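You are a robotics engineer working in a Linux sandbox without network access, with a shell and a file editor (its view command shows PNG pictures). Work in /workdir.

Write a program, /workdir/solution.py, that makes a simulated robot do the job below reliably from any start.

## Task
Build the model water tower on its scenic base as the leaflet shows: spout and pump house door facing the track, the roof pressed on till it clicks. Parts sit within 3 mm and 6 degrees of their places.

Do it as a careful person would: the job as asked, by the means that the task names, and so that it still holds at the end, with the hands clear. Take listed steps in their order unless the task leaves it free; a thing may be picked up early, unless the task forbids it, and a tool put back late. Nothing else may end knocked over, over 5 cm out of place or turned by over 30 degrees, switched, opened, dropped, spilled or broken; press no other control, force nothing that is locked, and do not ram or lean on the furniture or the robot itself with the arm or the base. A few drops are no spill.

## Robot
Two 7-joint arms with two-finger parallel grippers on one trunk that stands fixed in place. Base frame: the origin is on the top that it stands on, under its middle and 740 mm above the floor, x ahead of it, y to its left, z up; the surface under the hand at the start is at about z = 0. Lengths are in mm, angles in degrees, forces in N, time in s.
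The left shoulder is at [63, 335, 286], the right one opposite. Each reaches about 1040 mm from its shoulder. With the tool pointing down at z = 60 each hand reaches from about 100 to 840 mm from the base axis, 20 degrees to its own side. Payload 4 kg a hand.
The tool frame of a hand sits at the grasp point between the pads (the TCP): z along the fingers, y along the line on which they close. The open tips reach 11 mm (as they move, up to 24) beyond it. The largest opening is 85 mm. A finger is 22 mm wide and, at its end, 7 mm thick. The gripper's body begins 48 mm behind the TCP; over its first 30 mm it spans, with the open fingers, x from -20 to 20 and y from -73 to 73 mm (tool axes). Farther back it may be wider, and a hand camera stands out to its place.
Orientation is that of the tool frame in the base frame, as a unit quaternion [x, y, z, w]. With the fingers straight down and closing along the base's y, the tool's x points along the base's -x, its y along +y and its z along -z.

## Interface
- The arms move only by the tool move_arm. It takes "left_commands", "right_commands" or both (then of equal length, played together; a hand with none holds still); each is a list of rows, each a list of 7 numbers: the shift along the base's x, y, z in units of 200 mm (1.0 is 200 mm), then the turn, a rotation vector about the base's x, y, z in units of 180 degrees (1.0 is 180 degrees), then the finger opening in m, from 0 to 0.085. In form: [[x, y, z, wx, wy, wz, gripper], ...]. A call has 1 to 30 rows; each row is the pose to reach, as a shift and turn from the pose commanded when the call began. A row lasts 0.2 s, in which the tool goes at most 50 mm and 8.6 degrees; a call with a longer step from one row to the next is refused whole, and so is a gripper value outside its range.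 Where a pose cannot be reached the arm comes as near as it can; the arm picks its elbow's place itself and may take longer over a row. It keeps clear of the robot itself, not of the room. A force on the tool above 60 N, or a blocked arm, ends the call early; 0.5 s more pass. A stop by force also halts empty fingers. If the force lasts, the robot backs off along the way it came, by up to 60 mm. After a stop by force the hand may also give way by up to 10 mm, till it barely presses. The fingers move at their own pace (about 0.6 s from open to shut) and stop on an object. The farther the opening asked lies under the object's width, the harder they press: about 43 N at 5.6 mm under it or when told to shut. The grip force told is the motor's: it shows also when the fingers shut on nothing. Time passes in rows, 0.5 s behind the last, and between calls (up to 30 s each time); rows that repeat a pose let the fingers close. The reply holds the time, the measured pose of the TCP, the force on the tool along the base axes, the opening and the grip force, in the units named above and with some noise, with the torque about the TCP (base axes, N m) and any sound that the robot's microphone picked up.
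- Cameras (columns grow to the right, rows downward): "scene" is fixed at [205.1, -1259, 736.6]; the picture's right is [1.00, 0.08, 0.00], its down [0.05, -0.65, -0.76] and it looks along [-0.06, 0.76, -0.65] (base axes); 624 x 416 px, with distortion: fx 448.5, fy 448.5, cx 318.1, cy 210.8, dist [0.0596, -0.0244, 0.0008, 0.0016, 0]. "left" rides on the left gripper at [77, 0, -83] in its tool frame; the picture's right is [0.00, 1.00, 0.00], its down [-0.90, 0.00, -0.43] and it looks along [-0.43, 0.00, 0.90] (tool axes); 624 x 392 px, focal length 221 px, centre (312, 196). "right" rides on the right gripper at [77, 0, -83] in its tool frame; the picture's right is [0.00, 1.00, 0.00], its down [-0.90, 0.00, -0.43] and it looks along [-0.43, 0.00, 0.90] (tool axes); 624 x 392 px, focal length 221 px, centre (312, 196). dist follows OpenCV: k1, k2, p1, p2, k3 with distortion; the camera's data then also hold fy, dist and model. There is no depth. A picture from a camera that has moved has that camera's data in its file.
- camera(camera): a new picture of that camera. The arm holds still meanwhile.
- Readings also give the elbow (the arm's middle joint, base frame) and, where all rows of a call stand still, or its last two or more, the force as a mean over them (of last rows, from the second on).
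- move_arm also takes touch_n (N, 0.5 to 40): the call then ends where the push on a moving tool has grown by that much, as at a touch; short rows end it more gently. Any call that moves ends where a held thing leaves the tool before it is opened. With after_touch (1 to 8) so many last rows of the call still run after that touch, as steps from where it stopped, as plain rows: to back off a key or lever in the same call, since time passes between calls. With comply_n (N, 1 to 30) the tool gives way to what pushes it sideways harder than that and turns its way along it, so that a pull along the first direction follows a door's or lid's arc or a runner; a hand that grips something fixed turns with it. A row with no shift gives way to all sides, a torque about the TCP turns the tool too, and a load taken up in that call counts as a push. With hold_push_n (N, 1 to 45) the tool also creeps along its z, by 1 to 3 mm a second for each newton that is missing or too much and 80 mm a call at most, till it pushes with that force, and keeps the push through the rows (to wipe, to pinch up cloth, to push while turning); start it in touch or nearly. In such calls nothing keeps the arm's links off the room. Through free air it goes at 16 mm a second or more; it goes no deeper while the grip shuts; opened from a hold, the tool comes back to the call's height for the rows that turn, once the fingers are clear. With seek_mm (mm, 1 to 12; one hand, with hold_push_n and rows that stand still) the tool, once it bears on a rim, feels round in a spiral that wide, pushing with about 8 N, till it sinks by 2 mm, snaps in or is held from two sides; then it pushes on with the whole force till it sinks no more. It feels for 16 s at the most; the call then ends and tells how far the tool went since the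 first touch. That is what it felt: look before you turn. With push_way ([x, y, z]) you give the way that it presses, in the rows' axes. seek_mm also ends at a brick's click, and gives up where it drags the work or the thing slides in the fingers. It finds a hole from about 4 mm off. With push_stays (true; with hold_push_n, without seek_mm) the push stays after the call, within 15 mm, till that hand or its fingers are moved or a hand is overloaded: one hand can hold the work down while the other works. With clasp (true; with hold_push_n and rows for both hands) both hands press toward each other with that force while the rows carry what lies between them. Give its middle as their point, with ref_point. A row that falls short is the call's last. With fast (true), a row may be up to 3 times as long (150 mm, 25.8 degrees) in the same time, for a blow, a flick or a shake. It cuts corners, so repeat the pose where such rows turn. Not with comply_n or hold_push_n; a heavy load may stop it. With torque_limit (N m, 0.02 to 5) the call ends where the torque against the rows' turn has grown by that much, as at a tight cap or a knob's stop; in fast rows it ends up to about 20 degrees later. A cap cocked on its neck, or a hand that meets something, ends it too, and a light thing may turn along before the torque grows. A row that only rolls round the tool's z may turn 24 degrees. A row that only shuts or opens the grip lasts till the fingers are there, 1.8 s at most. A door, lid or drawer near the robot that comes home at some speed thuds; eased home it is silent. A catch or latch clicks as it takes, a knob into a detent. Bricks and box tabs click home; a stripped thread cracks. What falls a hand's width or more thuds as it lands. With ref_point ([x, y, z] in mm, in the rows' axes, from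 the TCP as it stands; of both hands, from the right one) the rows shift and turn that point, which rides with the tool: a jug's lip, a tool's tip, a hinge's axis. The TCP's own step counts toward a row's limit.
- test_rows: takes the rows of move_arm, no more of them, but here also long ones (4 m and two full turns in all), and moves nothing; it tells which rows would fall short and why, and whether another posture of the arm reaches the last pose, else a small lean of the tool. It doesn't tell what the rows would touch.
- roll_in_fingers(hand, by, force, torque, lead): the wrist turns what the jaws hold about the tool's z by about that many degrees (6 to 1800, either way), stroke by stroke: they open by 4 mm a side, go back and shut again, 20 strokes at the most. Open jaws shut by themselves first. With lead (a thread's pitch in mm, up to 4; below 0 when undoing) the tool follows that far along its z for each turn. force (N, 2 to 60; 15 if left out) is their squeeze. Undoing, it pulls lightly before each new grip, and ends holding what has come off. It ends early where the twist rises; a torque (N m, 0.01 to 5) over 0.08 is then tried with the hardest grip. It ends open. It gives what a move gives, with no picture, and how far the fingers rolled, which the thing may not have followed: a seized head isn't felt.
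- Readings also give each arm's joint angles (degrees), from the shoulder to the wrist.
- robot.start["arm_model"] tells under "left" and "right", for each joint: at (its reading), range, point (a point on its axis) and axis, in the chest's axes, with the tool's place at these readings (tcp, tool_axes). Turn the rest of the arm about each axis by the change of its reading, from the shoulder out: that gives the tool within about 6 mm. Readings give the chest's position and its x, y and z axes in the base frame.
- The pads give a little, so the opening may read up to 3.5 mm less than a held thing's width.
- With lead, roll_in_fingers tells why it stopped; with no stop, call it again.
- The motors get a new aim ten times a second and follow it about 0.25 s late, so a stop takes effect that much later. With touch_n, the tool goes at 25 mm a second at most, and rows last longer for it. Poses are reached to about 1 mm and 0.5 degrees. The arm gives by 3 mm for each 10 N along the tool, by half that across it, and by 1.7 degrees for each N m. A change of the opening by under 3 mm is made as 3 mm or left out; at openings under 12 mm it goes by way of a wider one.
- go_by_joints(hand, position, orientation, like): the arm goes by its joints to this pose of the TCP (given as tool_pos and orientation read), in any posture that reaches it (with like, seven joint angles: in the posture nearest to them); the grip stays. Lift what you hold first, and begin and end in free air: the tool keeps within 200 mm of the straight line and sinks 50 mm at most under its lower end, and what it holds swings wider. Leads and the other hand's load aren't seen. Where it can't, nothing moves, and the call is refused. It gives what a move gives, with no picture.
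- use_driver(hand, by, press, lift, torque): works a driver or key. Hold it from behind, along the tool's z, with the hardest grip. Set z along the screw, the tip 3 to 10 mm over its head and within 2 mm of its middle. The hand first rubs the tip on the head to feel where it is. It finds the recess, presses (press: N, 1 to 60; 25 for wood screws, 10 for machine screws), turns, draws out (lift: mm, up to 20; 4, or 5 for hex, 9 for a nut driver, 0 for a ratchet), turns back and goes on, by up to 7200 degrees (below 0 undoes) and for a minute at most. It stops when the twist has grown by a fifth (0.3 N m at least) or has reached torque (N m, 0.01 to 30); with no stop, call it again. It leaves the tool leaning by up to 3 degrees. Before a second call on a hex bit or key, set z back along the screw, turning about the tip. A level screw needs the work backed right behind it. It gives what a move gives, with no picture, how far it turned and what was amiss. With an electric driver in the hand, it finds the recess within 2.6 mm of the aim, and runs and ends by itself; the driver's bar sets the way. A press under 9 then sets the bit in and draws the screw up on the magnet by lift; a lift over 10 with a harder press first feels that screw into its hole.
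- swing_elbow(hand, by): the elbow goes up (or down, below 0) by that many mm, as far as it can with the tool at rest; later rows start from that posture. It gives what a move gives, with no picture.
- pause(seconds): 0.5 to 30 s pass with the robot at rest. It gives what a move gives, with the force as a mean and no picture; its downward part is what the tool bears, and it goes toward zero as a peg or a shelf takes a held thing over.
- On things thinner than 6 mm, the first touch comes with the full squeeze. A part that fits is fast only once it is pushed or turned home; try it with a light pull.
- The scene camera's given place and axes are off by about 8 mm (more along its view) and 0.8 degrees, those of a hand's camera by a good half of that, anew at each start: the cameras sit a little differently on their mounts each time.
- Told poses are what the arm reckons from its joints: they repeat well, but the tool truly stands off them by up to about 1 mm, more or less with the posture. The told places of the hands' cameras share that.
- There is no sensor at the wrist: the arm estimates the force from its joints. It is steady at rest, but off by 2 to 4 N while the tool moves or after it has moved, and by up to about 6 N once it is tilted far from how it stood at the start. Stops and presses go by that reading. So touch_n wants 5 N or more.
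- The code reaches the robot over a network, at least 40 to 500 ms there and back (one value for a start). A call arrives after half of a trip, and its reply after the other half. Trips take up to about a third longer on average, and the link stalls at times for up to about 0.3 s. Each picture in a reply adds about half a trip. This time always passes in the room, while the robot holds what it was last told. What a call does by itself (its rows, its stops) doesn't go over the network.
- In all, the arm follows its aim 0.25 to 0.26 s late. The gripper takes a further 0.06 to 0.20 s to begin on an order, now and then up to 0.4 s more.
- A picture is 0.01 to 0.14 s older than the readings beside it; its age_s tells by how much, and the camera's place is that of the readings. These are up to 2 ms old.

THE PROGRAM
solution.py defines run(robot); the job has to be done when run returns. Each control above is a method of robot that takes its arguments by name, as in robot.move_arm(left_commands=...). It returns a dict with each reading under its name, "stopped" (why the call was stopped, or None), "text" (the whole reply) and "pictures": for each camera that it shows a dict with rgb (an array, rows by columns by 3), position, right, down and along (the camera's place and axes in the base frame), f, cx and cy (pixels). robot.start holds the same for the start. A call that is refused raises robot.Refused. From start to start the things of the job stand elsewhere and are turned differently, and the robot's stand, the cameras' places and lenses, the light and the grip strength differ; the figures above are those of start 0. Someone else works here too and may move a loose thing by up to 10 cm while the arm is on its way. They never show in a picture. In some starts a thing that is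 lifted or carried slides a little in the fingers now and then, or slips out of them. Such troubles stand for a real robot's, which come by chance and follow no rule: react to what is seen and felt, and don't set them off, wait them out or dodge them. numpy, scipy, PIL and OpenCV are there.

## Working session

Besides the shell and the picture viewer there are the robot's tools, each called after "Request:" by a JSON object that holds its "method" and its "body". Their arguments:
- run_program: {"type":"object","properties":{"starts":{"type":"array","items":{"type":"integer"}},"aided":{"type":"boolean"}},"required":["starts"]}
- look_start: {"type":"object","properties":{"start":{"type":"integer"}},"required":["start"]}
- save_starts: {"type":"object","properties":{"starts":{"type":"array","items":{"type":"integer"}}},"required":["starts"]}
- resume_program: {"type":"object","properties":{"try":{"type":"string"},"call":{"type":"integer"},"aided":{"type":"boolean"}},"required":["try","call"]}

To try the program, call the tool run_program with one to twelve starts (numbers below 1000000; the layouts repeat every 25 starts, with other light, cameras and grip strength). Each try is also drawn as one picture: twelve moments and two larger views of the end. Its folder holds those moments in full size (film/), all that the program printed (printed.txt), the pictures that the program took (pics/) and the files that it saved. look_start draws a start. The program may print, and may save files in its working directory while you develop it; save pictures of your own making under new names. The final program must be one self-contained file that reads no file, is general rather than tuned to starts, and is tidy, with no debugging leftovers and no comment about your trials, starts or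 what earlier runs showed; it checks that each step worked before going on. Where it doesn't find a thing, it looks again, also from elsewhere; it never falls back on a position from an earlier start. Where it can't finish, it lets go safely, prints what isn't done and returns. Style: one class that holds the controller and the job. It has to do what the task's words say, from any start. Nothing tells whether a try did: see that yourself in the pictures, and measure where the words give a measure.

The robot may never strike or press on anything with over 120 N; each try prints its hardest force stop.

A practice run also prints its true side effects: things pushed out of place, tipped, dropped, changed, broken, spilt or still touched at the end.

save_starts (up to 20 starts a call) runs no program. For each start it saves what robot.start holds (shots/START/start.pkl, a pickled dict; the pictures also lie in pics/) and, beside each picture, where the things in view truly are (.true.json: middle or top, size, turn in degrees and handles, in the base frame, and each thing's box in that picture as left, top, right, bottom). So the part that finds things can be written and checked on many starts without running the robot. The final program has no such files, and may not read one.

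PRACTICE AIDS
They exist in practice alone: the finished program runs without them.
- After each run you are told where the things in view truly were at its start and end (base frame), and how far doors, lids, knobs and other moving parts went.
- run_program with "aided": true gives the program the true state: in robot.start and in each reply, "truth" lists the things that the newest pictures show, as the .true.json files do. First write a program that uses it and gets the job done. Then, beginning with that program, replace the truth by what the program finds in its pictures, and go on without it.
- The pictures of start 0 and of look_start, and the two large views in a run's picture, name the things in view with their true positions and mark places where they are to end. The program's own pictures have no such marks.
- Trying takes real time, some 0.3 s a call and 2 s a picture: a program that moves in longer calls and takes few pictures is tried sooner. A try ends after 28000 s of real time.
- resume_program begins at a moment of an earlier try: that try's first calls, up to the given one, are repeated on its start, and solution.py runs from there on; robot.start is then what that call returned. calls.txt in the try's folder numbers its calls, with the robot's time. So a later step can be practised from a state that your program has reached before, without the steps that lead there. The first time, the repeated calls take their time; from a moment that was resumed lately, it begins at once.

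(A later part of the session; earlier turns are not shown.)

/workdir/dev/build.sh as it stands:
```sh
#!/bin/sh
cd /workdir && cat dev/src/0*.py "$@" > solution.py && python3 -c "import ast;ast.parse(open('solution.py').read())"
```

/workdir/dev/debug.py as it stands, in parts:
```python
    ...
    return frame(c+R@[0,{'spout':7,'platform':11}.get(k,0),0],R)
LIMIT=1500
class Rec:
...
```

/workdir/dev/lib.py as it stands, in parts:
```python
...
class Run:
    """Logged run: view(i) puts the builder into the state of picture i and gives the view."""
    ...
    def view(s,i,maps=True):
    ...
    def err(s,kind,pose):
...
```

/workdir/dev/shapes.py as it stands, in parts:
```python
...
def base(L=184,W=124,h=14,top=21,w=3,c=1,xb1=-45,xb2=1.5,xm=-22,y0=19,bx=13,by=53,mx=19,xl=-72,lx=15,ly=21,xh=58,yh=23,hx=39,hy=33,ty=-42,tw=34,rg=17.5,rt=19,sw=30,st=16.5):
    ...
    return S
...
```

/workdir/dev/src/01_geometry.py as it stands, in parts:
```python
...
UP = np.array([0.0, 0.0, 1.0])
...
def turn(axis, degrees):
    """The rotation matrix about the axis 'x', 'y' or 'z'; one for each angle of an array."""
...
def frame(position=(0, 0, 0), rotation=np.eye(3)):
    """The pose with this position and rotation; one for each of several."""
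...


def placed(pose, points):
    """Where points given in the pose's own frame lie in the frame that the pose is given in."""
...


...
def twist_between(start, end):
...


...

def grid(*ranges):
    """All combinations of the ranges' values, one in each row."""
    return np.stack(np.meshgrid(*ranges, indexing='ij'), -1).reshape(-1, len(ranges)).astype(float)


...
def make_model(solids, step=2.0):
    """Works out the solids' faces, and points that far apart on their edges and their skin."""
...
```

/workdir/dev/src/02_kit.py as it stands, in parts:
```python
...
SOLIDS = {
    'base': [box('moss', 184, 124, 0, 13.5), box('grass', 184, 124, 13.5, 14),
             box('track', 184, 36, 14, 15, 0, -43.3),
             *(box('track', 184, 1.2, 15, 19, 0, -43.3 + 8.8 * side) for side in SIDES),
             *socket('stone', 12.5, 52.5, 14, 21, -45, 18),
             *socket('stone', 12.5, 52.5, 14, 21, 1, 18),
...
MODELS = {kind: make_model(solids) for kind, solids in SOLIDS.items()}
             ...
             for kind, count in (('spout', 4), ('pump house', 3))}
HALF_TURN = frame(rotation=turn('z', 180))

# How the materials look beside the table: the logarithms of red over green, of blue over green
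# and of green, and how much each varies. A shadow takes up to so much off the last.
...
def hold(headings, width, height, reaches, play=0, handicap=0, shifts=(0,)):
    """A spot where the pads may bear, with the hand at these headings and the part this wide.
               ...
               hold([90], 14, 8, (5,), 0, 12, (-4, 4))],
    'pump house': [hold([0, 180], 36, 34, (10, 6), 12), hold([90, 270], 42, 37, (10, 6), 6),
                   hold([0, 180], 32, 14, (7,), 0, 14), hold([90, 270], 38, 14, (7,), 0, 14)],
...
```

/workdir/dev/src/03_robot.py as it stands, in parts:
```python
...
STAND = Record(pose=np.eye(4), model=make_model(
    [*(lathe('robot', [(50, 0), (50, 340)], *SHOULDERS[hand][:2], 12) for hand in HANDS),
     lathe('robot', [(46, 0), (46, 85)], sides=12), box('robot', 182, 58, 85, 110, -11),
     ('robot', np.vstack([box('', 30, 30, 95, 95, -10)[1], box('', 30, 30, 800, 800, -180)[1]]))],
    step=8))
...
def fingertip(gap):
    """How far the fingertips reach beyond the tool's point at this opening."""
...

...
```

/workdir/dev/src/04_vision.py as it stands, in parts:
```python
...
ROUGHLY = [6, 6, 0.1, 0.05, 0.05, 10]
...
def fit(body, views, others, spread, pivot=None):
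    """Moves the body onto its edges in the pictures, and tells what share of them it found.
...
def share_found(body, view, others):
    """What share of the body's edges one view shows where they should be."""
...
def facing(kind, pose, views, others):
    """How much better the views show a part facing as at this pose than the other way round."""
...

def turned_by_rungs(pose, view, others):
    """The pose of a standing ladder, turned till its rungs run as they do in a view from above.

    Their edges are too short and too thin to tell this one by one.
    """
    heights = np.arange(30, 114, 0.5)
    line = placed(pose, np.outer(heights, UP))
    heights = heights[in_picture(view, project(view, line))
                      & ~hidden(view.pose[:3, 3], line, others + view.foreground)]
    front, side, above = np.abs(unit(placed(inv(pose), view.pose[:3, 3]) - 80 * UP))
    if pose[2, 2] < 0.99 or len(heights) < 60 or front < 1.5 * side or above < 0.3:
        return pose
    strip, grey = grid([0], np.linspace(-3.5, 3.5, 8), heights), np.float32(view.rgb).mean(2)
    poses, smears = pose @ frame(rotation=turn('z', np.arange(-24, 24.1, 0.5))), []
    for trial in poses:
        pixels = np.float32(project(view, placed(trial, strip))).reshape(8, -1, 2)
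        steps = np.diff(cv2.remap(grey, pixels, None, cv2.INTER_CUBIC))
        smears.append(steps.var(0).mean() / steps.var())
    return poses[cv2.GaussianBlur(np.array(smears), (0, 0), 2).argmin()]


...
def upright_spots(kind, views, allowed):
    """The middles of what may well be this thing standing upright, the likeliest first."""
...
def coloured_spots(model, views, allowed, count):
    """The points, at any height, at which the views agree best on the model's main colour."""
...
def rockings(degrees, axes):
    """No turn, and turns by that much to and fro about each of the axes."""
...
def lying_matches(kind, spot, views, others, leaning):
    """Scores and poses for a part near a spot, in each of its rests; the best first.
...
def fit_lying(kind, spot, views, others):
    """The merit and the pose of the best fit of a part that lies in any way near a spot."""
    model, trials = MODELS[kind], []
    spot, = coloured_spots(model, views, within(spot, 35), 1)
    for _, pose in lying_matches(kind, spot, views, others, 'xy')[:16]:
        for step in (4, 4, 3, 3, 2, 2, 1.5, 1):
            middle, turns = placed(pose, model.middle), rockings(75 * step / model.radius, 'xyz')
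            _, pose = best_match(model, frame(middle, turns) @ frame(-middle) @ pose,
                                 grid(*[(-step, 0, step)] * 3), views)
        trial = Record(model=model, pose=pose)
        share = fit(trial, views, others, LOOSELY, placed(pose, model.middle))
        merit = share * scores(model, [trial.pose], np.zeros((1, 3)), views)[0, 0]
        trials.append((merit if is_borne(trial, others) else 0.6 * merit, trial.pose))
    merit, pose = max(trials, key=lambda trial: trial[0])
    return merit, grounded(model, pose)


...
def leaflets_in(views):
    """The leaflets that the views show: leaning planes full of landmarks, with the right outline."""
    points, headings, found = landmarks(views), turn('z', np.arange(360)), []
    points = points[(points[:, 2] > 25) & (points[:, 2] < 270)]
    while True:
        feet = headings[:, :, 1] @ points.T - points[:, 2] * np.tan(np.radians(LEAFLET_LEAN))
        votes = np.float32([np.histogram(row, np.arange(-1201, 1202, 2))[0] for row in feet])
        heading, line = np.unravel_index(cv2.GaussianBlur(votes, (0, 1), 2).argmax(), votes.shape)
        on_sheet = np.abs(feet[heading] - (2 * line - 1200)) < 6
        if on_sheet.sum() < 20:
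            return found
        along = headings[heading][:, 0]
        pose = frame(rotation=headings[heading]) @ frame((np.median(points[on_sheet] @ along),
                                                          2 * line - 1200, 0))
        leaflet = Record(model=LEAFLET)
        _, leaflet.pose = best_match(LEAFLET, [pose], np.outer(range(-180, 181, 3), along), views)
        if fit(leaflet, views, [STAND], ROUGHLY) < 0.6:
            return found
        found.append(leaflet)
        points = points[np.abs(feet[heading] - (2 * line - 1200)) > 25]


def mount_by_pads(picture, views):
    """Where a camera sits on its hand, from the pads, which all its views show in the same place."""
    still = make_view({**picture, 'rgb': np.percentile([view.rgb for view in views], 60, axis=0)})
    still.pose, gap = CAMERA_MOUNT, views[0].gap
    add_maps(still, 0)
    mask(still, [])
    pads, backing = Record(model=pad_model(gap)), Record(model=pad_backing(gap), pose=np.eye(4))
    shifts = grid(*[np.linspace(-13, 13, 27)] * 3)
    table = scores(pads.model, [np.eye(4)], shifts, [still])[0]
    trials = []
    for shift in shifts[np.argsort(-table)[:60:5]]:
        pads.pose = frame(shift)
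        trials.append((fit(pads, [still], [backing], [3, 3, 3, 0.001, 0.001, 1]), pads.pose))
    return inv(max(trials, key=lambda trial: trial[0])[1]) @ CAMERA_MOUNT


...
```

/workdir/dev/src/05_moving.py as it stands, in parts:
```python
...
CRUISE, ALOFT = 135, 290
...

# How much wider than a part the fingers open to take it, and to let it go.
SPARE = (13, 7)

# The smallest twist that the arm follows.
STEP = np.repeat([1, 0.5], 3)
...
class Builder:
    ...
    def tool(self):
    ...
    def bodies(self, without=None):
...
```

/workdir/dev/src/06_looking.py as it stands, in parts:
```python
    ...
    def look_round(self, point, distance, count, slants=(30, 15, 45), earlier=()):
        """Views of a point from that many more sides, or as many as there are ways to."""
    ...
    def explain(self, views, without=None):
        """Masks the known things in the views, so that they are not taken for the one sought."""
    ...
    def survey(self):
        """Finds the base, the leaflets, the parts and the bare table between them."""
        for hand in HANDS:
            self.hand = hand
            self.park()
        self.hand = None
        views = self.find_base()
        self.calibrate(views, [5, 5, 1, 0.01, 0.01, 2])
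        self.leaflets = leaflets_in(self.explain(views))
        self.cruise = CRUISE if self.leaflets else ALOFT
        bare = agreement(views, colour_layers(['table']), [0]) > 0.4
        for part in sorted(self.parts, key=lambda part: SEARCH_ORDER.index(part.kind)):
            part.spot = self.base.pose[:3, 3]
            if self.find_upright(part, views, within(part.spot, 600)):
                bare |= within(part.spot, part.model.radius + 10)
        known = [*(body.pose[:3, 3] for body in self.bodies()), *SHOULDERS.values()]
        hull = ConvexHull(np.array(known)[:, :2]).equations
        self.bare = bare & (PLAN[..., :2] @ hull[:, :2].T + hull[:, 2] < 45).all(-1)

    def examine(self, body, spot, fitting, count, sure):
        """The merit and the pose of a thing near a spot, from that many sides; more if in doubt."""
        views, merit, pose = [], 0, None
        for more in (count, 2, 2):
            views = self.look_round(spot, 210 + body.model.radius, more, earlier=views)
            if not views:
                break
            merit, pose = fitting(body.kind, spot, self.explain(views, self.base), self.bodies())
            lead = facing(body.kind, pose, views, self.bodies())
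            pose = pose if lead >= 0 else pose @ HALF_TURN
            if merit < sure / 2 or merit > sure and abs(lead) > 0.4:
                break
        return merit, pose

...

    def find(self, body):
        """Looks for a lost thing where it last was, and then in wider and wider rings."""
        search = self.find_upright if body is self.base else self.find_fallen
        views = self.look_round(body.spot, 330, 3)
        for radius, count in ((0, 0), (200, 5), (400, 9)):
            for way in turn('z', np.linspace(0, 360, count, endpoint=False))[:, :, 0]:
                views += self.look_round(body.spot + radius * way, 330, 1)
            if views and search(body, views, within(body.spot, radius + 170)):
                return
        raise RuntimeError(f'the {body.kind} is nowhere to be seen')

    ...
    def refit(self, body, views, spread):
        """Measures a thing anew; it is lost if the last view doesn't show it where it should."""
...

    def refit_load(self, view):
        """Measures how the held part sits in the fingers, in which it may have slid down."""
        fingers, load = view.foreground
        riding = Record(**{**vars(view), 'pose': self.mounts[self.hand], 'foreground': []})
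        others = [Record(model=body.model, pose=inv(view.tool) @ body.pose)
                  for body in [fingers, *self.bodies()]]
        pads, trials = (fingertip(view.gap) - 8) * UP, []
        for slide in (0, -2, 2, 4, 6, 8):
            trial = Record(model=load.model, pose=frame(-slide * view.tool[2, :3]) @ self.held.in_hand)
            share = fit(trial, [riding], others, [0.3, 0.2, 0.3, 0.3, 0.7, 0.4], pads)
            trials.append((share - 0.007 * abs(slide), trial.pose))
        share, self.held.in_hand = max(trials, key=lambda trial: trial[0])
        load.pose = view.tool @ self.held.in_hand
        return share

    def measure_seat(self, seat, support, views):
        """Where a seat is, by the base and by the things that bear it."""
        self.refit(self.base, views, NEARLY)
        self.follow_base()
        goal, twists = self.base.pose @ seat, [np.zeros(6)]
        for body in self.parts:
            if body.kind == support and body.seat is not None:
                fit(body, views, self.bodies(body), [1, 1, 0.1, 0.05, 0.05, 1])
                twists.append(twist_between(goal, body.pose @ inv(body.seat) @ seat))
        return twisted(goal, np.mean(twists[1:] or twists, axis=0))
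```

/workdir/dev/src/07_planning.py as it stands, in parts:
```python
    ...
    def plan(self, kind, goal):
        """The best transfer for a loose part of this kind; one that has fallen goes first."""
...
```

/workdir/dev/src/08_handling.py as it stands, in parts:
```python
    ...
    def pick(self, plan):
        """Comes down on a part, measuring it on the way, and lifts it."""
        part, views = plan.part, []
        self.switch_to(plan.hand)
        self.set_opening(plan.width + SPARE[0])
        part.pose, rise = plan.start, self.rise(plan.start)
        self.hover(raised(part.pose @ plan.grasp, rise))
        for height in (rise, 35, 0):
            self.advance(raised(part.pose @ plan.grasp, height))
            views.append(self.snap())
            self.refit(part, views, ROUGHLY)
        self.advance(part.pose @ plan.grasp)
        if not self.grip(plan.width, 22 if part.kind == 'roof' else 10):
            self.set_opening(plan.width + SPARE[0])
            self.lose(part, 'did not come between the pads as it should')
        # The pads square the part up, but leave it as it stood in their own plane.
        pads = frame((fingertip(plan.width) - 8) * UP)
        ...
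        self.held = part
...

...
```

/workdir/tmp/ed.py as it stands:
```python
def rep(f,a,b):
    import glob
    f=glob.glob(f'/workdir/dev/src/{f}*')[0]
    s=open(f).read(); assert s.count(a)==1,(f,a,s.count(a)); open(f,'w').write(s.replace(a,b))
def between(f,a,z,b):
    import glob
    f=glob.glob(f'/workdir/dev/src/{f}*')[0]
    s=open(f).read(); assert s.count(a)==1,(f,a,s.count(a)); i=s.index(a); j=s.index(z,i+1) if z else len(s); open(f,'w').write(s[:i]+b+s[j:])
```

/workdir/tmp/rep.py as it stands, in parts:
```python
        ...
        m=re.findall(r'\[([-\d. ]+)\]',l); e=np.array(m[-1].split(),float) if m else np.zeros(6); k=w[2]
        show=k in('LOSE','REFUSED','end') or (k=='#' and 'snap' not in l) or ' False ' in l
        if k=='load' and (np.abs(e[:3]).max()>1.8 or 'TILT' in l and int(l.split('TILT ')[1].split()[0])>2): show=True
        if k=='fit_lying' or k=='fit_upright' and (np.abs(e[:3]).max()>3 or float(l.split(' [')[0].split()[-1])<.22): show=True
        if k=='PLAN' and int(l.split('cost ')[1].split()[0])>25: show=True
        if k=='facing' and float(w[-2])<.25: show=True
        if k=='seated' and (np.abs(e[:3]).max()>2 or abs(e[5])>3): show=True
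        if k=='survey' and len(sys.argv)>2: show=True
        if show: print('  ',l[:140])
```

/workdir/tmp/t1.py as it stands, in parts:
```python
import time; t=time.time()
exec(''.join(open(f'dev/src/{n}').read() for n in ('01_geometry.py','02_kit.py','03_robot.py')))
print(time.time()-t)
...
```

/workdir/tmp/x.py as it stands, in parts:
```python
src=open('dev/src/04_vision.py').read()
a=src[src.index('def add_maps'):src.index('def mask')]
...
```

```bash
cd /workdir && ls runs/024_start21 && tail -c 600 runs/024_start21/calls.txt && cat > tmp/e.py <<'E'
exec(open('tmp/ed.py').read())
rep('02_kit',"HALF_TURN = frame(rotation=turn('z', 180))\n","HALF_TURN = frame(rotation=turn('z', 180))\nLADDER_FOOT = make_model(SOLIDS['ladder'][:1], 1)\n")
rep('02_kit',"[hold([0, 180], 36, 34, (10, 6), 12), hold([90, 270], 42, 37, (10, 6), 6),","[hold([90, 270], 42, 37, (10, 6), 6), hold([0, 180], 36, 34, (10, 6), 12, 4),")
rep('04_vision','''def turned_by_rungs(''','''def turned_by_foot(pose, views, others):
    """The pose of a standing ladder, fitted from every heading, as its rungs blur from afar."""
    trials = []
    for start in pose @ frame(rotation=turn('z', np.arange(0, 180, 15))):
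        ladder = Record(model=MODELS['ladder'], pose=start)
        share = fit(ladder, views, others, ROUGHLY)
        sole = Record(model=LADDER_FOOT, pose=ladder.pose)
        trials.append((share + np.mean([share_found(sole, view, others) for view in views]), ladder.pose))
    return best_of(trials)[1]


def turned_by_rungs(''')
rep('01_geometry','''def grid(''','''def best_of(trials):
    """Of several scores, each with a pose, the pair with the highest."""
    return max(trials, key=lambda trial: trial[0])


def grid(''')
rep('04_vision',"merit, pose = max(trials, key=lambda trial: trial[0])","merit, pose = best_of(trials)")
rep('04_vision',"inv(max(trials, key=lambda trial: trial[0])[1])","inv(best_of(trials)[1])")
rep('04_vision','''        if fit(leaflet, views, [STAND], ROUGHLY) < 0.6:
''','''        fit(leaflet, views, [STAND], ROUGHLY)
        if fit(leaflet, views, [STAND], ROUGHLY) < 0.42:
''')
between('06_looking','    def examine(','    def find(self','''    def examine(self, body, spot, fitting):
        """The merit and the pose of a thing near a spot, seen from more sides while in doubt."""
        views, others, merit, pose = [], self.bodies(), 0, None
        for count in (4, 2, 2):
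            views = self.look_round(spot, 210 + body.model.radius, count, earlier=views)
            if not views:
                break
            merit, pose = fitting(body.kind, spot, self.explain(views, self.base), others)
            if merit < SURE / 2:
                break
            if body.kind == 'ladder' and pose[2, 2] > 0.999:
                pose = turned_by_foot(pose, views, others)
            lead = facing(body.kind, pose, views, others)
            pose = pose if lead >= 0 else pose @ HALF_TURN
            if merit > SURE and abs(lead) > 0.5:
                break
        return merit, pose

    def recognise(self, body, spots, fitting):
        """Examines spots till it is sure of one; tells whether the thing is at any."""
        best = LIKELY, None
        for k, spot in enumerate(spots):
            if best[0] <= SURE and all(norm(spot - other) > 25 for other in spots[:k]):
                best = best_of([best, self.examine(body, spot, fitting)])
        if best[1] is not None:
            body.pose, body.spot = best[1], placed(best[1], body.model.middle) * (1, 1, 0)
        return best[1] is not None

    def find_upright(self, body, views, allowed):
        """Looks for a thing that stands on the table, where the views show its like."""
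        spots = upright_spots(body.kind, self.explain(views), allowed)
        return self.recognise(body, spots, fit_upright)

    def find_fallen(self, part, views, allowed):
        """Looks for a part that lies in any way, even on the base, where the views show its like."""
        spots = upright_spots(part.kind, self.explain(views), allowed)[:1]
        spots += coloured_spots(part.model, self.explain(views, self.base), allowed, 5)
        spots.sort(key=lambda spot: norm((spot - part.spot)[:2]) / 2000
                   - lying_matches(part.kind, spot, views, self.bodies(), '')[0][0])
        return self.recognise(part, spots[:4], fit_lying)

''')
rep('05_moving','''# How much wider''','''# The merits of a fit from which on it is taken for the thing sought: likely, and surely.
LIKELY, SURE = 0.16, 0.23

# How much wider''')
rep('06_looking','''        self.leaflets = leaflets_in(self.explain(views))
        self.cruise = CRUISE if self.leaflets else ALOFT
''','''        self.leaflets = leaflets_in(self.explain(views))
        if not self.leaflets:
            views = self.look_round(self.base.pose[:3, 3], 430, 4, (40, 50), views)
            self.leaflets = leaflets_in(self.explain(views))
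        self.cruise = CRUISE
''')
between('06_looking','    def refit_load(','    def measure_seat(','''    def refit_load(self, view):
        """Measures how the held part sits in the fingers, in which it may have slid or tipped."""
        fingers, load = view.foreground
        riding = Record(**{**vars(view), 'pose': self.mounts[self.hand], 'foreground': []})
        others = [Record(model=body.model, pose=inv(view.tool) @ body.pose)
                  for body in [fingers, *self.bodies()]]
        pads, trials = (fingertip(view.gap) - 8) * UP, []
        for tip in (0, 4, 8, 12, 16):
            for rotation, slide in product(rockings(tip, 'xy')[1:] if tip else [np.eye(3)], SLIDES):
                change = frame(pads - slide * view.tool[2, :3], rotation) @ frame(-pads)
                trial = Record(model=load.model, pose=change @ self.held.in_hand)
                share = fit(trial, [riding], others, [0.3, 0.2, 0.3, 0.3, 0.7, 0.4], pads)
                trials.append((share - 0.007 * abs(slide) - 0.01 * tip, trial.pose))
            if best_of(trials)[0] > 0.48:
                break
        share, self.held.in_hand = best_of(trials)
        load.pose = view.tool @ self.held.in_hand
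        return share

''')
rep('05_moving','''# The smallest twist''','''# How far down in the fingers a held part is looked for.
SLIDES = (0, -2, 2, 4, 6, 8)

# The smallest twist''')
rep('08_handling','''            self.refit(part, views, ROUGHLY)
''','''            self.refit(part, views, ROUGHLY)
            if (np.abs(twist_between(plan.start, part.pose)) > np.repeat([6, 12], 3)).any():
                raise InterruptedError(f'the {part.kind} has shifted')
''')
E
python3 tmp/e.py && cat > tmp/h12.py <<'E'
exec(open('dev/lib.py').read())
# in-hand refits on logged views, against the truth
for n,d in enumerate(sorted(glob.glob('runs/02[34]*/log.txt'))):
    if n%2!=int(sys.argv[1]): continue
    run=d.split('/')[1]; R=Run(run); last=None
    for l in open(d):
        w=l.split()
        if w[2]!='load': continue
        sh=float(l.split(' [')[0].split()[-1])
        if sh>.5: continue
        i=int(w[1][1:]); v=R.view(i); b=R.b
        if last and last[0]==i-1: b.held.in_hand=last[1]
        t=time.time(); old=b.held.in_hand; s=b.refit_load(v); last=i,b.held.in_hand; P=b.tool()@b.held.in_hand; e,tilt=R.err(b.held.kind,P)
        print(run[4:],i,b.held.kind,sh,'->',round(s,2),e[:3],'tilt',round(np.degrees(np.arccos(min(1,P[2,2]))),1),'true',tilt,round(time.time()-t,1),flush=True)
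E
export OMP_NUM_THREADS=1 OPENBLAS_NUM_THREADS=1; python3 tmp/h12.py 0 > tmp/o0.txt 2>&1 & python3 tmp/h12.py 1 > tmp/o1.txt 2>&1; wait; cat tmp/o0.txt tmp/o1.txt
```

```text
calls.txt
film
film.png
log.pkl
log.txt
pics
printed.txt
solution.py
3 s move_arm
466 914.4 s camera
467 916.3 s move_arm
468 916.3 s camera
469 917.6 s move_arm
470 918.4 s move_arm
471 919.2 s move_arm
472 921.1 s move_arm
473 922.1 s move_arm
474 923.9 s move_arm
475 926.0 s move_arm
476 926.1 s camera
477 930.3 s go_by_joints
478 930.3 s camera
479 931.8 s move_arm
480 933.2 s go_by_joints
481 933.2 s camera
482 935.3 s go_by_joints
483 935.3 s camera
484 937.4 s go_by_joints
485 937.5 s camera
486 939.8 s go_by_joints
487 939.8 s camera
488 942.2 s move_arm
489 944.5 s go_by_joints
490 946.7 s go_by_joints
491 948.7 s go_by_joints
492 950.9 s go_by_joints
start14 51 pipe housing 0.5 -> 0.5 [ 0.5 -0.4  0.1] tilt 0.3 true 0 0.1
start14 52 pipe housing 0.43 -> 0.43 [-0.5  0.   0.4] tilt 0.3 true 0 1.5
start21 85 pipe housing 0.5 -> 0.5 [0.8 1.5 0.2] tilt 0.2 true 1 0.1
start29 102 pump house 0.3 -> 0.5 [0.9 0.7 1.2] tilt 4.1 true 5 0.8
start29 103 pump house 0.23 -> 0.4 [0.4 0.4 1.2] tilt 8.1 true 9 2.8
start29 104 pump house 0.25 -> 0.53 [ 0.2 -0.5  1.6] tilt 9.1 true 9 0.9
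start29 105 pump house 0.27 -> 0.58 [0.5 0.3 1.6] tilt 8.9 true 9 0.1
start29 106 pump house 0.26 -> 0.6 [ 0.4 -0.7  0.8] tilt 9.4 true 9 0.2
start29 107 pump house 0.27 -> 0.59 [0.7 0.1 1.7] tilt 9.5 true 9 0.2
start29 108 pump house 0.28 -> 0.59 [ 0.  -0.4  2. ] tilt 9.4 true 9 0.1
start29 109 pump house 0.29 -> 0.6 [ 0.6 -0.6  2.1] tilt 9.5 true 9 0.1
start29 110 pump house 0.29 -> 0.61 [0.8 0.3 2.1] tilt 9.5 true 9 0.1
start29 111 pump house 0.29 -> 0.59 [ 0.4 -0.6  1.1] tilt 9.4 true 9 0.1
start29 112 pump house 0.27 -> 0.53 [0.6 0.2 1.2] tilt 10.8 true 13 0.1
start44 74 tank 0.48 -> 0.48 [2.  0.2 0.5] tilt 0.9 true 1 0.2
start44 114 ladder 0.5 -> 0.5 [ 0.7 -0.3 -1.2] tilt 0.2 true 0 0.2
start36 45 pipe housing 0.46 -> 0.46 [ 0.6  0.2 -0.1] tilt 0.2 true 0 1.5
start15 39 bent 0.5 -> 0.5 [ 0.5 -0.  -0.2] tilt 0.1 true 0 0.1
start15 40 bent 0.46 -> 0.46 [-0.5  0.1 -0.5] tilt 0.2 true 0 2.6
start15 48 pipe housing 0.5 -> 0.5 [ 0.5 -0.3  0.2] tilt 0.3 true 1 0.1
start43 58 platform 0.3 -> 0.49 [0.8 0.2 0.3] tilt 12.5 true 12 2.0
start61 45 pipe housing 0.46 -> 0.46 [-0.5  0.1 -0.4] tilt 0.4 true 0 1.8
start61 46 pipe housing 0.5 -> 0.5 [ 0.4  0.2 -0.3] tilt 0.4 true 0 0.1
start61 106 pump house 0.45 -> 0.57 [0.3 0.1 0.4] tilt 3.8 true 3 0.9
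start61 107 pump house 0.5 -> 0.64 [0.3 0.6 0.5] tilt 3.7 true 3 0.2
start61 108 pump house 0.49 -> 0.62 [-0.1 -0.   0.9] tilt 3.9 true 4 0.1
```

```bash
cd /workdir && sed -i 's/^LIMIT=1500/LIMIT=3000/' dev/debug.py && sed -i "s/if k=='seated' and (np.abs(e\[:3\]).max()>2 or abs(e\[5\])>3): show=True/if k=='seated' and (np.abs(e[:3]).max()>2.5 or abs(e[-1])>3 and w[3] not in('tank','roof')): show=True/; s/if k=='load' and (np.abs(e\[:3\]).max()>1.8/if k=='load' and (np.abs(e[:3]).max()>2.5/; s/(k=='#' and 'snap' not in l)/(k=='#' and 'snap' not in l and 'move_arm touch' not in l)/; s/if k=='facing' and float(w\[-2\])<.25/if k=='facing' and abs(float(w[-2]))<.25/" tmp/rep.py && sed -i "s/        if k=='survey'/        if k=='refit' and w[3] not in('tank','roof') and abs(e[-1])>6: show=True\n        if k=='survey'/" tmp/rep.py && sh dev/build.sh dev/debug.py
```

```text
(no output)
```

Request:
{"method": "run_program", "body": {"starts": [24,27,31,23,16,26,28,33,38,47,34,69], "aided": true}}

```text
start 24: the program ran to its end; ended at 795 s after 461 calls; force stops 0; side effects: none; picture: runs/025_start24/film.png
truly, at the start (base frame, mm): scenic base middle [229.0, -447.0, 11.0], turned -87.0 degrees; timber bent middle [382.0, -287.0, 34.0], turned -70.0 degrees; timber bent middle [348.0, -240.0, 34.0], turned -107.0 degrees; pipe housing middle [403.0, -365.0, 31.0], turned -99.0 degrees; tower ladder middle [146.0, -615.0, 59.0], turned -110.0 degrees; pump house middle [60.0, -452.0, 26.0], turned -69.0 degrees; tank platform middle [197.0, -268.0, 8.0], turned 53.0 degrees; water tank middle [313.0, -607.0, 25.0], turned 164.0 degrees; water spout middle [337.0, -417.0, 25.0], turned -50.0 degrees; tank roof middle [171.0, -675.0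, 16.0], turned -168.0 degrees; track curve middle [352.0, -25.0, 20.0], turned -90.0 degrees; track curve middle [352.0, 39.0, 20.0], turned -90.0 degrees; track curve middle [352.0, -89.0, 20.0], turned -90.0 degrees; helix leaflet middle [619.0, 265.0, 133.0], turned -90.0 degrees
truly, at the end (base frame, mm): scenic base middle [229.0, -447.0, 11.0], turned -87.0 degrees; timber bent middle [244.0, -401.0, 48.0], turned 93.0 degrees; timber bent middle [247.0, -447.0, 48.0], turned 93.0 degrees; pipe housing middle [245.0, -424.0, 45.0], turned 94.0 degrees; tower ladder middle [242.0, -374.0, 73.0], turned 92.0 degrees; pump house middle [254.0, -503.0, 40.0], turned -86.0 degrees; tank platform middle [234.0, -424.0, 83.0], turned -87.0 degrees; water tank middle [245.0, -423.0, 109.0], turned -123.0 degrees; water spout middle [198.0, -425.0, 109.0], turned -87.0 degrees; tank roof middle [245.0, -423.0, 144.0], turned -116.0 degrees
The water tower is built.

start 27: the program ran to its end; ended at 798 s after 461 calls; force stops 0; side effects: none; picture: runs/025_start27/film.png
truly, at the start (base frame, mm): scenic base middle [199.0, -520.0, 11.0], turned -9.0 degrees; timber bent middle [294.0, -369.0, 34.0], turned -123.0 degrees; timber bent middle [196.0, -421.0, 34.0], turned -88.0 degrees; pipe housing middle [371.0, -414.0, 31.0], turned 76.0 degrees; tower ladder middle [286.0, -623.0, 59.0], turned -91.0 degrees; pump house middle [37.0, -671.0, 26.0], turned 148.0 degrees; tank platform middle [192.0, -298.0, 8.0], turned -90.0 degrees; water tank middle [330.0, -723.0, 25.0], turned 23.0 degrees; water spout middle [334.0, -539.0, 25.0], turned -61.0 degrees; tank roof middle [215.0, -860.0, 16.0], turned 124.0 degrees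; helix leaflet middle [619.0, 165.0, 133.0], turned -90.0 degrees; track curve middle [352.0, -61.0, 20.0], turned -90.0 degrees; track curve middle [352.0, -125.0, 20.0], turned -90.0 degrees; track curve middle [352.0, -189.0, 20.0], turned -90.0 degrees; water tower leaflet middle [534.0, -578.0, 133.0], turned -99.0 degrees
truly, at the end (base frame, mm): scenic base middle [199.0, -520.0, 11.0], turned -9.0 degrees; timber bent middle [157.0, -496.0, 48.0], turned 171.0 degrees; timber bent middle [203.0, -502.0, 48.0], turned -8.0 degrees; pipe housing middle [180.0, -499.0, 45.0], turned 171.0 degrees; tower ladder middle [131.0, -491.0, 73.0], turned -9.0 degrees; pump house middle [259.0, -507.0, 40.0], turned -9.0 degrees; tank platform middle [179.0, -510.0, 83.0], turned -8.0 degrees; water tank middle [181.0, -500.0, 109.0], turned -11.0 degrees; water spout middle [173.0, -546.0, 109.0], turned -8.0 degrees; tank roof middle [181.0, -500.0, 144.0], turned 106.0 degrees
Setback: the arm found no way.
The water tower is built.

start 31: the program ran to its end; ended at 970 s after 437 calls; force stops 0; side effects: none; picture: runs/025_start31/film.png
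truly, at the start (base frame, mm): scenic base middle [307.0, -3.0, 11.0], turned -80.0 degrees; timber bent middle [209.0, 123.0, 34.0], turned -88.0 degrees; timber bent middle [352.0, 251.0, 34.0], turned -114.0 degrees; pipe housing middle [131.0, 0.0, 31.0], turned -104.0 degrees; tower ladder middle [185.0, 26.0, 59.0], turned -119.0 degrees; pump house middle [226.0, -148.0, 26.0], turned -78.0 degrees; tank platform middle [190.0, 228.0, 8.0], turned -125.0 degrees; water tank middle [21.0, 115.0, 25.0], turned -59.0 degrees; water spout middle [412.0, -194.0, 25.0], turned 94.0 degrees; tank roof middle [63.0, -85.0, 16.0], turned 171.0 degrees; track curve middle [352.0, 411.0, 20.0], turned -90.0 degrees; track curve middle [352.0, 475.0, 20.0], turned -90.0 degrees; track curve middle [352.0, 539.0, 20.0], turned -90.0 degrees; water tower leaflet middle [532.0, 56.0, 133.0], turned -100.0 degrees; white spacer middle [187.0, 421.0, 19.0], turned -90.0 degrees; thumb nut middle [189.0, 372.0, 7.0], turned 90.0 degrees
truly, at the end (base frame, mm): scenic base middle [307.0, -3.0, 11.0], turned -80.0 degrees; timber bent middle [318.0, 45.0, 48.0], turned 99.0 degrees; timber bent middle [325.0, -1.0, 48.0], turned -81.0 degrees; pipe housing middle [321.0, 22.0, 45.0], turned 10.0 degrees; tower ladder middle [313.0, 71.0, 73.0], turned -81.0 degrees; pump house middle [338.0, -56.0, 40.0], turned -81.0 degrees; tank platform middle [310.0, 21.0, 83.0], turned -81.0 degrees; water tank middle [321.0, 23.0, 109.0], turned 1.0 degrees; water spout middle [274.0, 15.0, 109.0], turned -81.0 degrees; tank roof middle [321.0, 23.0, 144.0], turned 40.0 degrees
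Setback: the tank slipped out of the fingers.
The water tower is built.

start 23: the program ran to its end; ended at 897 s after 491 calls; force stops 0; side effects: none; picture: runs/025_start23/film.png
truly, at the start (base frame, mm): scenic base middle [278.0, 385.0, 11.0], turned -133.0 degrees; timber bent middle [412.0, 334.0, 34.0], turned -131.0 degrees; timber bent middle [509.0, 444.0, 34.0], turned -173.0 degrees; pipe housing middle [412.0, 437.0, 31.0], turned 115.0 degrees; tower ladder middle [213.0, 233.0, 59.0], turned -145.0 degrees; pump house middle [382.0, 239.0, 26.0], turned -90.0 degrees; tank platform middle [213.0, 520.0, 8.0], turned -42.0 degrees; water tank middle [95.0, 488.0, 25.0], turned 39.0 degrees; water spout middle [68.0, 199.0, 25.0], turned -155.0 degrees; tank roof middle [298.0, 176.0, 16.0], turned 67.0 degrees; water tower leaflet middle [517.0, 140.0, 133.0], turned -141.0 degrees; thumb nut middle [467.0, 624.0, 7.0], turned 45.0 degrees; white spacer middle [501.0, 660.0, 19.0], turned -135.0 degrees; track curve middle [610.0, 537.0, 20.0], turned -135.0 degrees; white spacer middle [535.0, 694.0, 19.0], turned -135.0 degrees; track curve middle [656.0, 582.0, 20.0], turned -135.0 degrees
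truly, at the end (base frame, mm): scenic base middle [278.0, 385.0, 11.0], turned -133.0 degrees; timber bent middle [291.0, 372.0, 48.0], turned -133.0 degrees; timber bent middle [322.0, 406.0, 48.0], turned -133.0 degrees; pipe housing middle [307.0, 389.0, 45.0], turned -133.0 degrees; tower ladder middle [341.0, 426.0, 73.0], turned -133.0 degrees; pump house middle [255.0, 328.0, 40.0], turned -133.0 degrees; tank platform middle [299.0, 397.0, 83.0], turned -133.0 degrees; water tank middle [307.0, 389.0, 109.0], turned -77.0 degrees; water spout middle [273.0, 421.0, 109.0], turned -133.0 degrees; tank roof middle [307.0, 389.0, 144.0], turned 68.0 degrees
Setback: the ladder has shifted.
Setback: the ladder has shifted.
The water tower is built.

start 16: the program ran to its end; ended at 755 s after 401 calls; force stops 0; side effects: none; picture: runs/025_start16/film.png
truly, at the start (base frame, mm): scenic base middle [280.0, -527.0, 11.0], turned -98.0 degrees; timber bent middle [241.0, -377.0, 34.0], turned -78.0 degrees; timber bent middle [281.0, -277.0, 34.0], turned -80.0 degrees; pipe housing middle [394.0, -352.0, 31.0], turned 45.0 degrees; tower ladder middle [282.0, -700.0, 59.0], turned -84.0 degrees; pump house middle [131.0, -568.0, 26.0], turned 136.0 degrees; tank platform middle [169.0, -315.0, 8.0], turned -87.0 degrees; water tank middle [48.0, -623.0, 25.0], turned 137.0 degrees; water spout middle [155.0, -402.0, 25.0], turned -73.0 degrees; tank roof middle [307.0, -785.0, 16.0], turned 51.0 degrees; helix leaflet middle [619.0, 165.0, 133.0], turned -90.0 degrees; track curve middle [352.0, -61.0, 20.0], turned -90.0 degrees; track curve middle [352.0, -125.0, 20.0], turned -90.0 degrees; track curve middle [352.0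, -189.0, 20.0], turned -90.0 degrees
truly, at the end (base frame, mm): scenic base middle [281.0, -527.0, 11.0], turned -98.0 degrees; timber bent middle [298.0, -531.0, 48.0], turned -98.0 degrees; timber bent middle [305.0, -485.0, 48.0], turned 82.0 degrees; pipe housing middle [302.0, -508.0, 45.0], turned -98.0 degrees; tower ladder middle [309.0, -458.0, 73.0], turned -97.0 degrees; pump house middle [294.0, -587.0, 40.0], turned -99.0 degrees; tank platform middle [291.0, -506.0, 83.0], turned -99.0 degrees; water tank middle [303.0, -508.0, 109.0], turned -158.0 degrees; water spout middle [255.0, -501.0, 109.0], turned -99.0 degrees; tank roof middle [303.0, -508.0, 144.0], turned -15.0 degrees
The water tower is built.

start 26: the program ran to its end; ended at 882 s after 436 calls; force stops 0; side effects: none; picture: runs/025_start26/film.png
truly, at the start (base frame, mm): scenic base middle [370.0, 399.0, 11.0], turned -45.0 degrees; timber bent middle [468.0, 439.0, 34.0], turned -139.0 degrees; timber bent middle [542.0, 468.0, 34.0], turned -154.0 degrees; pipe housing middle [416.0, 701.0, 31.0], turned 177.0 degrees; tower ladder middle [186.0, 432.0, 59.0], turned -147.0 degrees; pump house middle [267.0, 114.0, 26.0], turned -101.0 degrees; tank platform middle [421.0, 529.0, 8.0], turned -129.0 degrees; water tank middle [215.0, 234.0, 25.0], turned -34.0 degrees; water spout middle [233.0, 400.0, 25.0], turned -127.0 degrees; tank roof middle [205.0, 538.0, 16.0], turned 73.0 degrees; thumb nut middle [468.0, 624.0, 7.0], turned 45.0 degrees; white spacer middle [501.0, 660.0, 19.0], turned -135.0 degrees; track curve middle [611.0, 537.0, 20.0], turned -135.0 degrees; white spacer middle [535.0, 694.0, 19.0], turned -135.0 degrees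; track curve middle [656.0, 582.0, 20.0], turned -135.0 degrees; white spacer middle [569.0, 728.0, 19.0], turned -135.0 degrees
truly, at the end (base frame, mm): scenic base middle [370.0, 399.0, 11.0], turned -45.0 degrees; timber bent middle [383.0, 411.0, 48.0], turned 135.0 degrees; timber bent middle [351.0, 443.0, 48.0], turned -45.0 degrees; pipe housing middle [367.0, 427.0, 45.0], turned 135.0 degrees; tower ladder middle [332.0, 463.0, 73.0], turned -45.0 degrees; pump house middle [426.0, 373.0, 40.0], turned -45.0 degrees; tank platform middle [360.0, 420.0, 83.0], turned -46.0 degrees; water tank middle [367.0, 428.0, 109.0], turned 66.0 degrees; water spout middle [334.0, 395.0, 109.0], turned -45.0 degrees; tank roof middle [367.0, 428.0, 144.0], turned -141.0 degrees
Setback: the pump house is no longer where it was.
The water tower is built.

start 28: the program ran to its end; ended at 679 s after 399 calls; force stops 0; side effects: none; picture: runs/025_start28/film.png
truly, at the start (base frame, mm): scenic base middle [239.0, -410.0, 11.0], turned -79.0 degrees; timber bent middle [353.0, -256.0, 34.0], turned -106.0 degrees; timber bent middle [260.0, -163.0, 34.0], turned -92.0 degrees; pipe housing middle [124.0, -210.0, 31.0], turned 65.0 degrees; tower ladder middle [317.0, -616.0, 59.0], turned -103.0 degrees; pump house middle [270.0, -557.0, 26.0], turned 102.0 degrees; tank platform middle [374.0, -371.0, 8.0], turned 14.0 degrees; water tank middle [230.0, -667.0, 25.0], turned -168.0 degrees; water spout middle [283.0, -225.0, 25.0], turned -163.0 degrees; tank roof middle [348.0, -688.0, 16.0], turned 127.0 degrees; track curve middle [352.0, -89.0, 20.0], turned -90.0 degrees; track curve middle [352.0, -25.0, 20.0], turned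 -90.0 degrees; track curve middle [352.0, 39.0, 20.0], turned -90.0 degrees; water tower leaflet middle [569.0, -416.0, 133.0], turned -102.0 degrees; white spacer middle [187.0, -79.0, 19.0], turned -90.0 degrees; white spacer middle [187.0, -31.0, 19.0], turned -90.0 degrees
truly, at the end (base frame, mm): scenic base middle [239.0, -410.0, 11.0], turned -79.0 degrees; timber bent middle [256.0, -407.0, 48.0], turned 101.0 degrees; timber bent middle [248.0, -362.0, 48.0], turned 101.0 degrees; tower ladder middle [243.0, -336.0, 73.0], turned -80.0 degrees; pump house middle [271.0, -462.0, 40.0], turned -79.0 degrees; tank platform middle [241.0, -387.0, 83.0], turned -79.0 degrees; water tank middle [252.0, -385.0, 109.0], turned -75.0 degrees; water spout middle [206.0, -394.0, 109.0], turned -79.0 degrees; tank roof middle [252.0, -385.0, 144.0], turned 14.0 degrees
The water tower is built.

start 33: the program ran to its end; ended at 847 s after 426 calls; force stops 0; side effects: none; picture: runs/025_start33/film.png
truly, at the start (base frame, mm): scenic base middle [222.0, -407.0, 11.0], turned -83.0 degrees; timber bent middle [356.0, -356.0, 34.0], turned -70.0 degrees; timber bent middle [264.0, -176.0, 34.0], turned -72.0 degrees; pipe housing middle [363.0, -252.0, 31.0], turned -86.0 degrees; tower ladder middle [274.0, -580.0, 59.0], turned -89.0 degrees; pump house middle [84.0, -605.0, 26.0], turned -23.0 degrees; tank platform middle [204.0, -254.0, 8.0], turned -81.0 degrees; water tank middle [84.0, -489.0, 25.0], turned -61.0 degrees; water spout middle [377.0, -410.0, 25.0], turned 165.0 degrees; tank roof middle [279.0, -641.0, 16.0], turned -19.0 degrees; track curve middle [352.0, -89.0, 20.0], turned -90.0 degrees; track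 curve middle [352.0, -25.0, 20.0], turned -90.0 degrees; track curve middle [352.0, 39.0, 20.0], turned -90.0 degrees; water tower leaflet middle [531.0, -405.0, 133.0], turned -83.0 degrees; helix leaflet middle [619.0, 265.0, 133.0], turned -90.0 degrees; white spacer middle [187.0, -79.0, 19.0], turned -90.0 degrees
truly, at the end (base frame, mm): scenic base middle [222.0, -407.0, 11.0], turned -83.0 degrees; timber bent middle [235.0, -361.0, 48.0], turned -83.0 degrees; timber bent middle [241.0, -406.0, 48.0], turned 97.0 degrees; pipe housing middle [238.0, -383.0, 45.0], turned 97.0 degrees; tower ladder middle [231.0, -334.0, 73.0], turned -84.0 degrees; pump house middle [251.0, -462.0, 40.0], turned -83.0 degrees; tank platform middle [227.0, -384.0, 83.0], turned -83.0 degrees; water tank middle [238.0, -383.0, 109.0], turned 26.0 degrees; water spout middle [191.0, -389.0, 109.0], turned -83.0 degrees; tank roof middle [238.0, -383.0, 144.0], turned 122.0 degrees
The water tower is built.

start 38: the program ran to its end; ended at 957 s after 443 calls; force stops 0; side effects: none; picture: runs/025_start38/film.png
truly, at the start (base frame, mm): scenic base middle [215.0, 404.0, 11.0], turned -41.0 degrees; timber bent middle [340.0, 460.0, 34.0], turned -127.0 degrees; timber bent middle [427.0, 411.0, 34.0], turned -145.0 degrees; pipe housing middle [464.0, 480.0, 31.0], turned 33.0 degrees; tower ladder middle [220.0, 243.0, 59.0], turned -134.0 degrees; pump house middle [95.0, 504.0, 26.0], turned 168.0 degrees; tank platform middle [308.0, 628.0, 8.0], turned -180.0 degrees; water tank middle [306.0, 232.0, 25.0], turned -16.0 degrees; water spout middle [457.0, 332.0, 25.0], turned -35.0 degrees; tank roof middle [214.0, 162.0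, 16.0], turned 20.0 degrees; water tower leaflet middle [508.0, 135.0, 133.0], turned -130.0 degrees; thumb nut middle [468.0, 624.0, 7.0], turned 45.0 degrees; white spacer middle [501.0, 660.0, 19.0], turned -135.0 degrees; track curve middle [611.0, 537.0, 20.0], turned -135.0 degrees; white spacer middle [535.0, 694.0, 19.0], turned -135.0 degrees; track curve middle [656.0, 582.0, 20.0], turned -135.0 degrees
truly, at the end (base frame, mm): scenic base middle [215.0, 404.0, 11.0], turned -41.0 degrees; timber bent middle [228.0, 417.0, 48.0], turned 139.0 degrees; timber bent middle [193.0, 448.0, 48.0], turned -41.0 degrees; pipe housing middle [210.0, 432.0, 45.0], turned 49.0 degrees; tower ladder middle [172.0, 465.0, 73.0], turned -40.0 degrees; pump house middle [273.0, 382.0, 40.0], turned -41.0 degrees; tank platform middle [203.0, 425.0, 83.0], turned -41.0 degrees; water tank middle [211.0, 433.0, 109.0], turned 69.0 degrees; water spout middle [179.0, 397.0, 109.0], turned -41.0 degrees; tank roof middle [211.0, 433.0, 144.0], turned 89.0 degrees
Setback: the platform is no longer where it was.
The water tower is built.

start 47: the program ran to its end; ended at 824 s after 388 calls; force stops 0; side effects: none; picture: runs/025_start47/film.png
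truly, at the start (base frame, mm): scenic base middle [243.0, 9.0, 11.0], turned -93.0 degrees; timber bent middle [367.0, 99.0, 34.0], turned -85.0 degrees; timber bent middle [185.0, 143.0, 34.0], turned -102.0 degrees; pipe housing middle [240.0, 243.0, 31.0], turned 85.0 degrees; tower ladder middle [81.0, -103.0, 59.0], turned -115.0 degrees; pump house middle [377.0, -99.0, 26.0], turned -62.0 degrees; tank platform middle [280.0, -141.0, 8.0], turned -79.0 degrees; water tank middle [100.0, 103.0, 25.0], turned -157.0 degrees; water spout middle [233.0, -291.0, 25.0], turned 67.0 degrees; tank roof middle [329.0, -264.0, 16.0], turned 80.0 degrees; water tower leaflet middle [547.0, -107.0, 133.0], turned -81.0 degrees; track curve middle [352.0, 311.0, 20.0], turned -90.0 degrees; track curve middle [352.0, 375.0, 20.0], turned -90.0 degrees
truly, at the end (base frame, mm): scenic base middle [243.0, 9.0, 11.0], turned -93.0 degrees; timber bent middle [263.0, 52.0, 48.0], turned 87.0 degrees; pipe housing middle [262.0, 30.0, 45.0], turned -3.0 degrees; tower ladder middle [265.0, 80.0, 73.0], turned 86.0 degrees; pump house middle [262.0, -51.0, 40.0], turned -93.0 degrees; tank platform middle [251.0, 29.0, 83.0], turned -93.0 degrees; water tank middle [262.0, 29.0, 109.0], turned -84.0 degrees; water spout middle [215.0, 32.0, 109.0], turned -94.0 degrees; tank roof middle [262.0, 29.0, 144.0], turned 61.0 degrees
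The water tower is built.

start 34: the program ran to its end; ended at 912 s after 433 calls; force stops 0; side effects: none; picture: runs/025_start34/film.png
truly, at the start (base frame, mm): scenic base middle [154.0, -37.0, 11.0], turned -2.0 degrees; timber bent middle [327.0, 102.0, 34.0], turned -51.0 degrees; timber bent middle [394.0, 187.0, 34.0], turned -65.0 degrees; pipe housing middle [292.0, 6.0, 31.0], turned 63.0 degrees; tower ladder middle [331.0, -136.0, 59.0], turned -65.0 degrees; pump house middle [400.0, -85.0, 26.0], turned 84.0 degrees; tank platform middle [77.0, 100.0, 8.0], turned -28.0 degrees; water tank middle [60.0, -165.0, 25.0], turned -111.0 degrees; tank roof middle [386.0, 25.0, 16.0], turned 30.0 degrees; water tower leaflet middle [553.0, 14.0, 133.0], turned -93.0 degrees; track curve middle [352.0, 311.0, 20.0], turned -90.0 degrees; track curve middle [352.0, 375.0, 20.0], turned -90.0 degrees; thumb nut middle [189.0, 272.0, 7.0], turned 90.0 degrees; white spacer middle [187.0, 321.0, 19.0], turned -90.0 degrees; track curve middle [352.0, 439.0, 20.0], turned -90.0 degrees
truly, at the end (base frame, mm): scenic base middle [154.0, -37.0, 11.0], turned -2.0 degrees; timber bent middle [156.0, -18.0, 48.0], turned 178.0 degrees; timber bent middle [110.0, -17.0, 48.0], turned -2.0 degrees; pipe housing middle [133.0, -18.0, 45.0], turned -92.0 degrees; tower ladder middle [83.0, -16.0, 73.0], turned 178.0 degrees; pump house middle [213.0, -16.0, 40.0], turned -2.0 degrees; tank platform middle [133.0, -28.0, 83.0], turned -1.0 degrees; water tank middle [133.0, -18.0, 109.0], turned -113.0 degrees; water spout middle [132.0, -64.0, 109.0], turned -1.0 degrees; tank roof middle [133.0, -18.0, 144.0], turned 29.0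 degrees
The water tower is built.

start 69: the program ran to its end; ended at 324 s after 146 calls; force stops 0; side effects: none; picture: runs/025_start69/film.png
truly, at the start (base frame, mm): scenic base middle [316.0, 333.0, 11.0], turned 124.0 degrees; timber bent middle [399.0, 503.0, 34.0], turned -149.0 degrees; timber bent middle [488.0, 407.0, 34.0], turned -106.0 degrees; pipe housing middle [478.0, 498.0, 31.0], turned -122.0 degrees; tower ladder middle [140.0, 256.0, 59.0], turned -110.0 degrees; pump house middle [227.0, 452.0, 26.0], turned 179.0 degrees; tank platform middle [225.0, 582.0, 8.0], turned -173.0 degrees; water tank middle [40.0, 173.0, 25.0], turned 44.0 degrees; water spout middle [286.0, 519.0, 25.0], turned 122.0 degrees; tank roof middle [120.0, 112.0, 16.0], turned -166.0 degrees; thumb nut middle [468.0, 624.0, 7.0], turned 45.0 degrees; white spacer middle [501.0, 660.0, 19.0], turned -135.0 degrees; track curve middle [611.0, 537.0, 20.0], turned -135.0 degrees; white spacer middle [535.0, 694.0, 19.0], turned -135.0 degrees; water tower leaflet middle [517.0, 167.0, 133.0], turned -123.0 degrees; track curve middle [656.0, 582.0, 20.0], turned -135.0 degrees
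truly, at the end (base frame, mm): scenic base middle [316.0, 333.0, 11.0], turned 124.0 degrees; timber bent middle [399.0, 503.0, 34.0], turned -149.0 degrees; timber bent middle [488.0, 407.0, 34.0], turned -106.0 degrees; pipe housing middle [478.0, 498.0, 31.0], turned -122.0 degrees; tower ladder middle [140.0, 256.0, 59.0], turned -110.0 degrees; pump house middle [227.0, 452.0, 26.0], turned 179.0 degrees; tank platform middle [225.0, 582.0, 8.0], turned -173.0 degrees; water tank middle [40.0, 173.0, 25.0], turned 44.0 degrees; water spout middle [286.0, 519.0, 25.0], turned 122.0 degrees; tank roof middle [120.0, 112.0, 16.0], turned -166.0 degrees
Setback: the arm found no way.
Setback: the arm found no way.
Setback: the arm found no way.
Setback: the arm found no way.
Setback: the arm found no way.
Setback: the arm found no way.
Setback: the arm found no way.
Setback: the arm found no way.
Setback: the arm found no way.
Setback: the arm found no way.
Setback: the arm found no way.
Setback: the arm found no way.
Stopped, as there were too many setbacks. Not in place: bent, bent, pipe housing, platform, tank, roof, spout, ladder, pump house.
```

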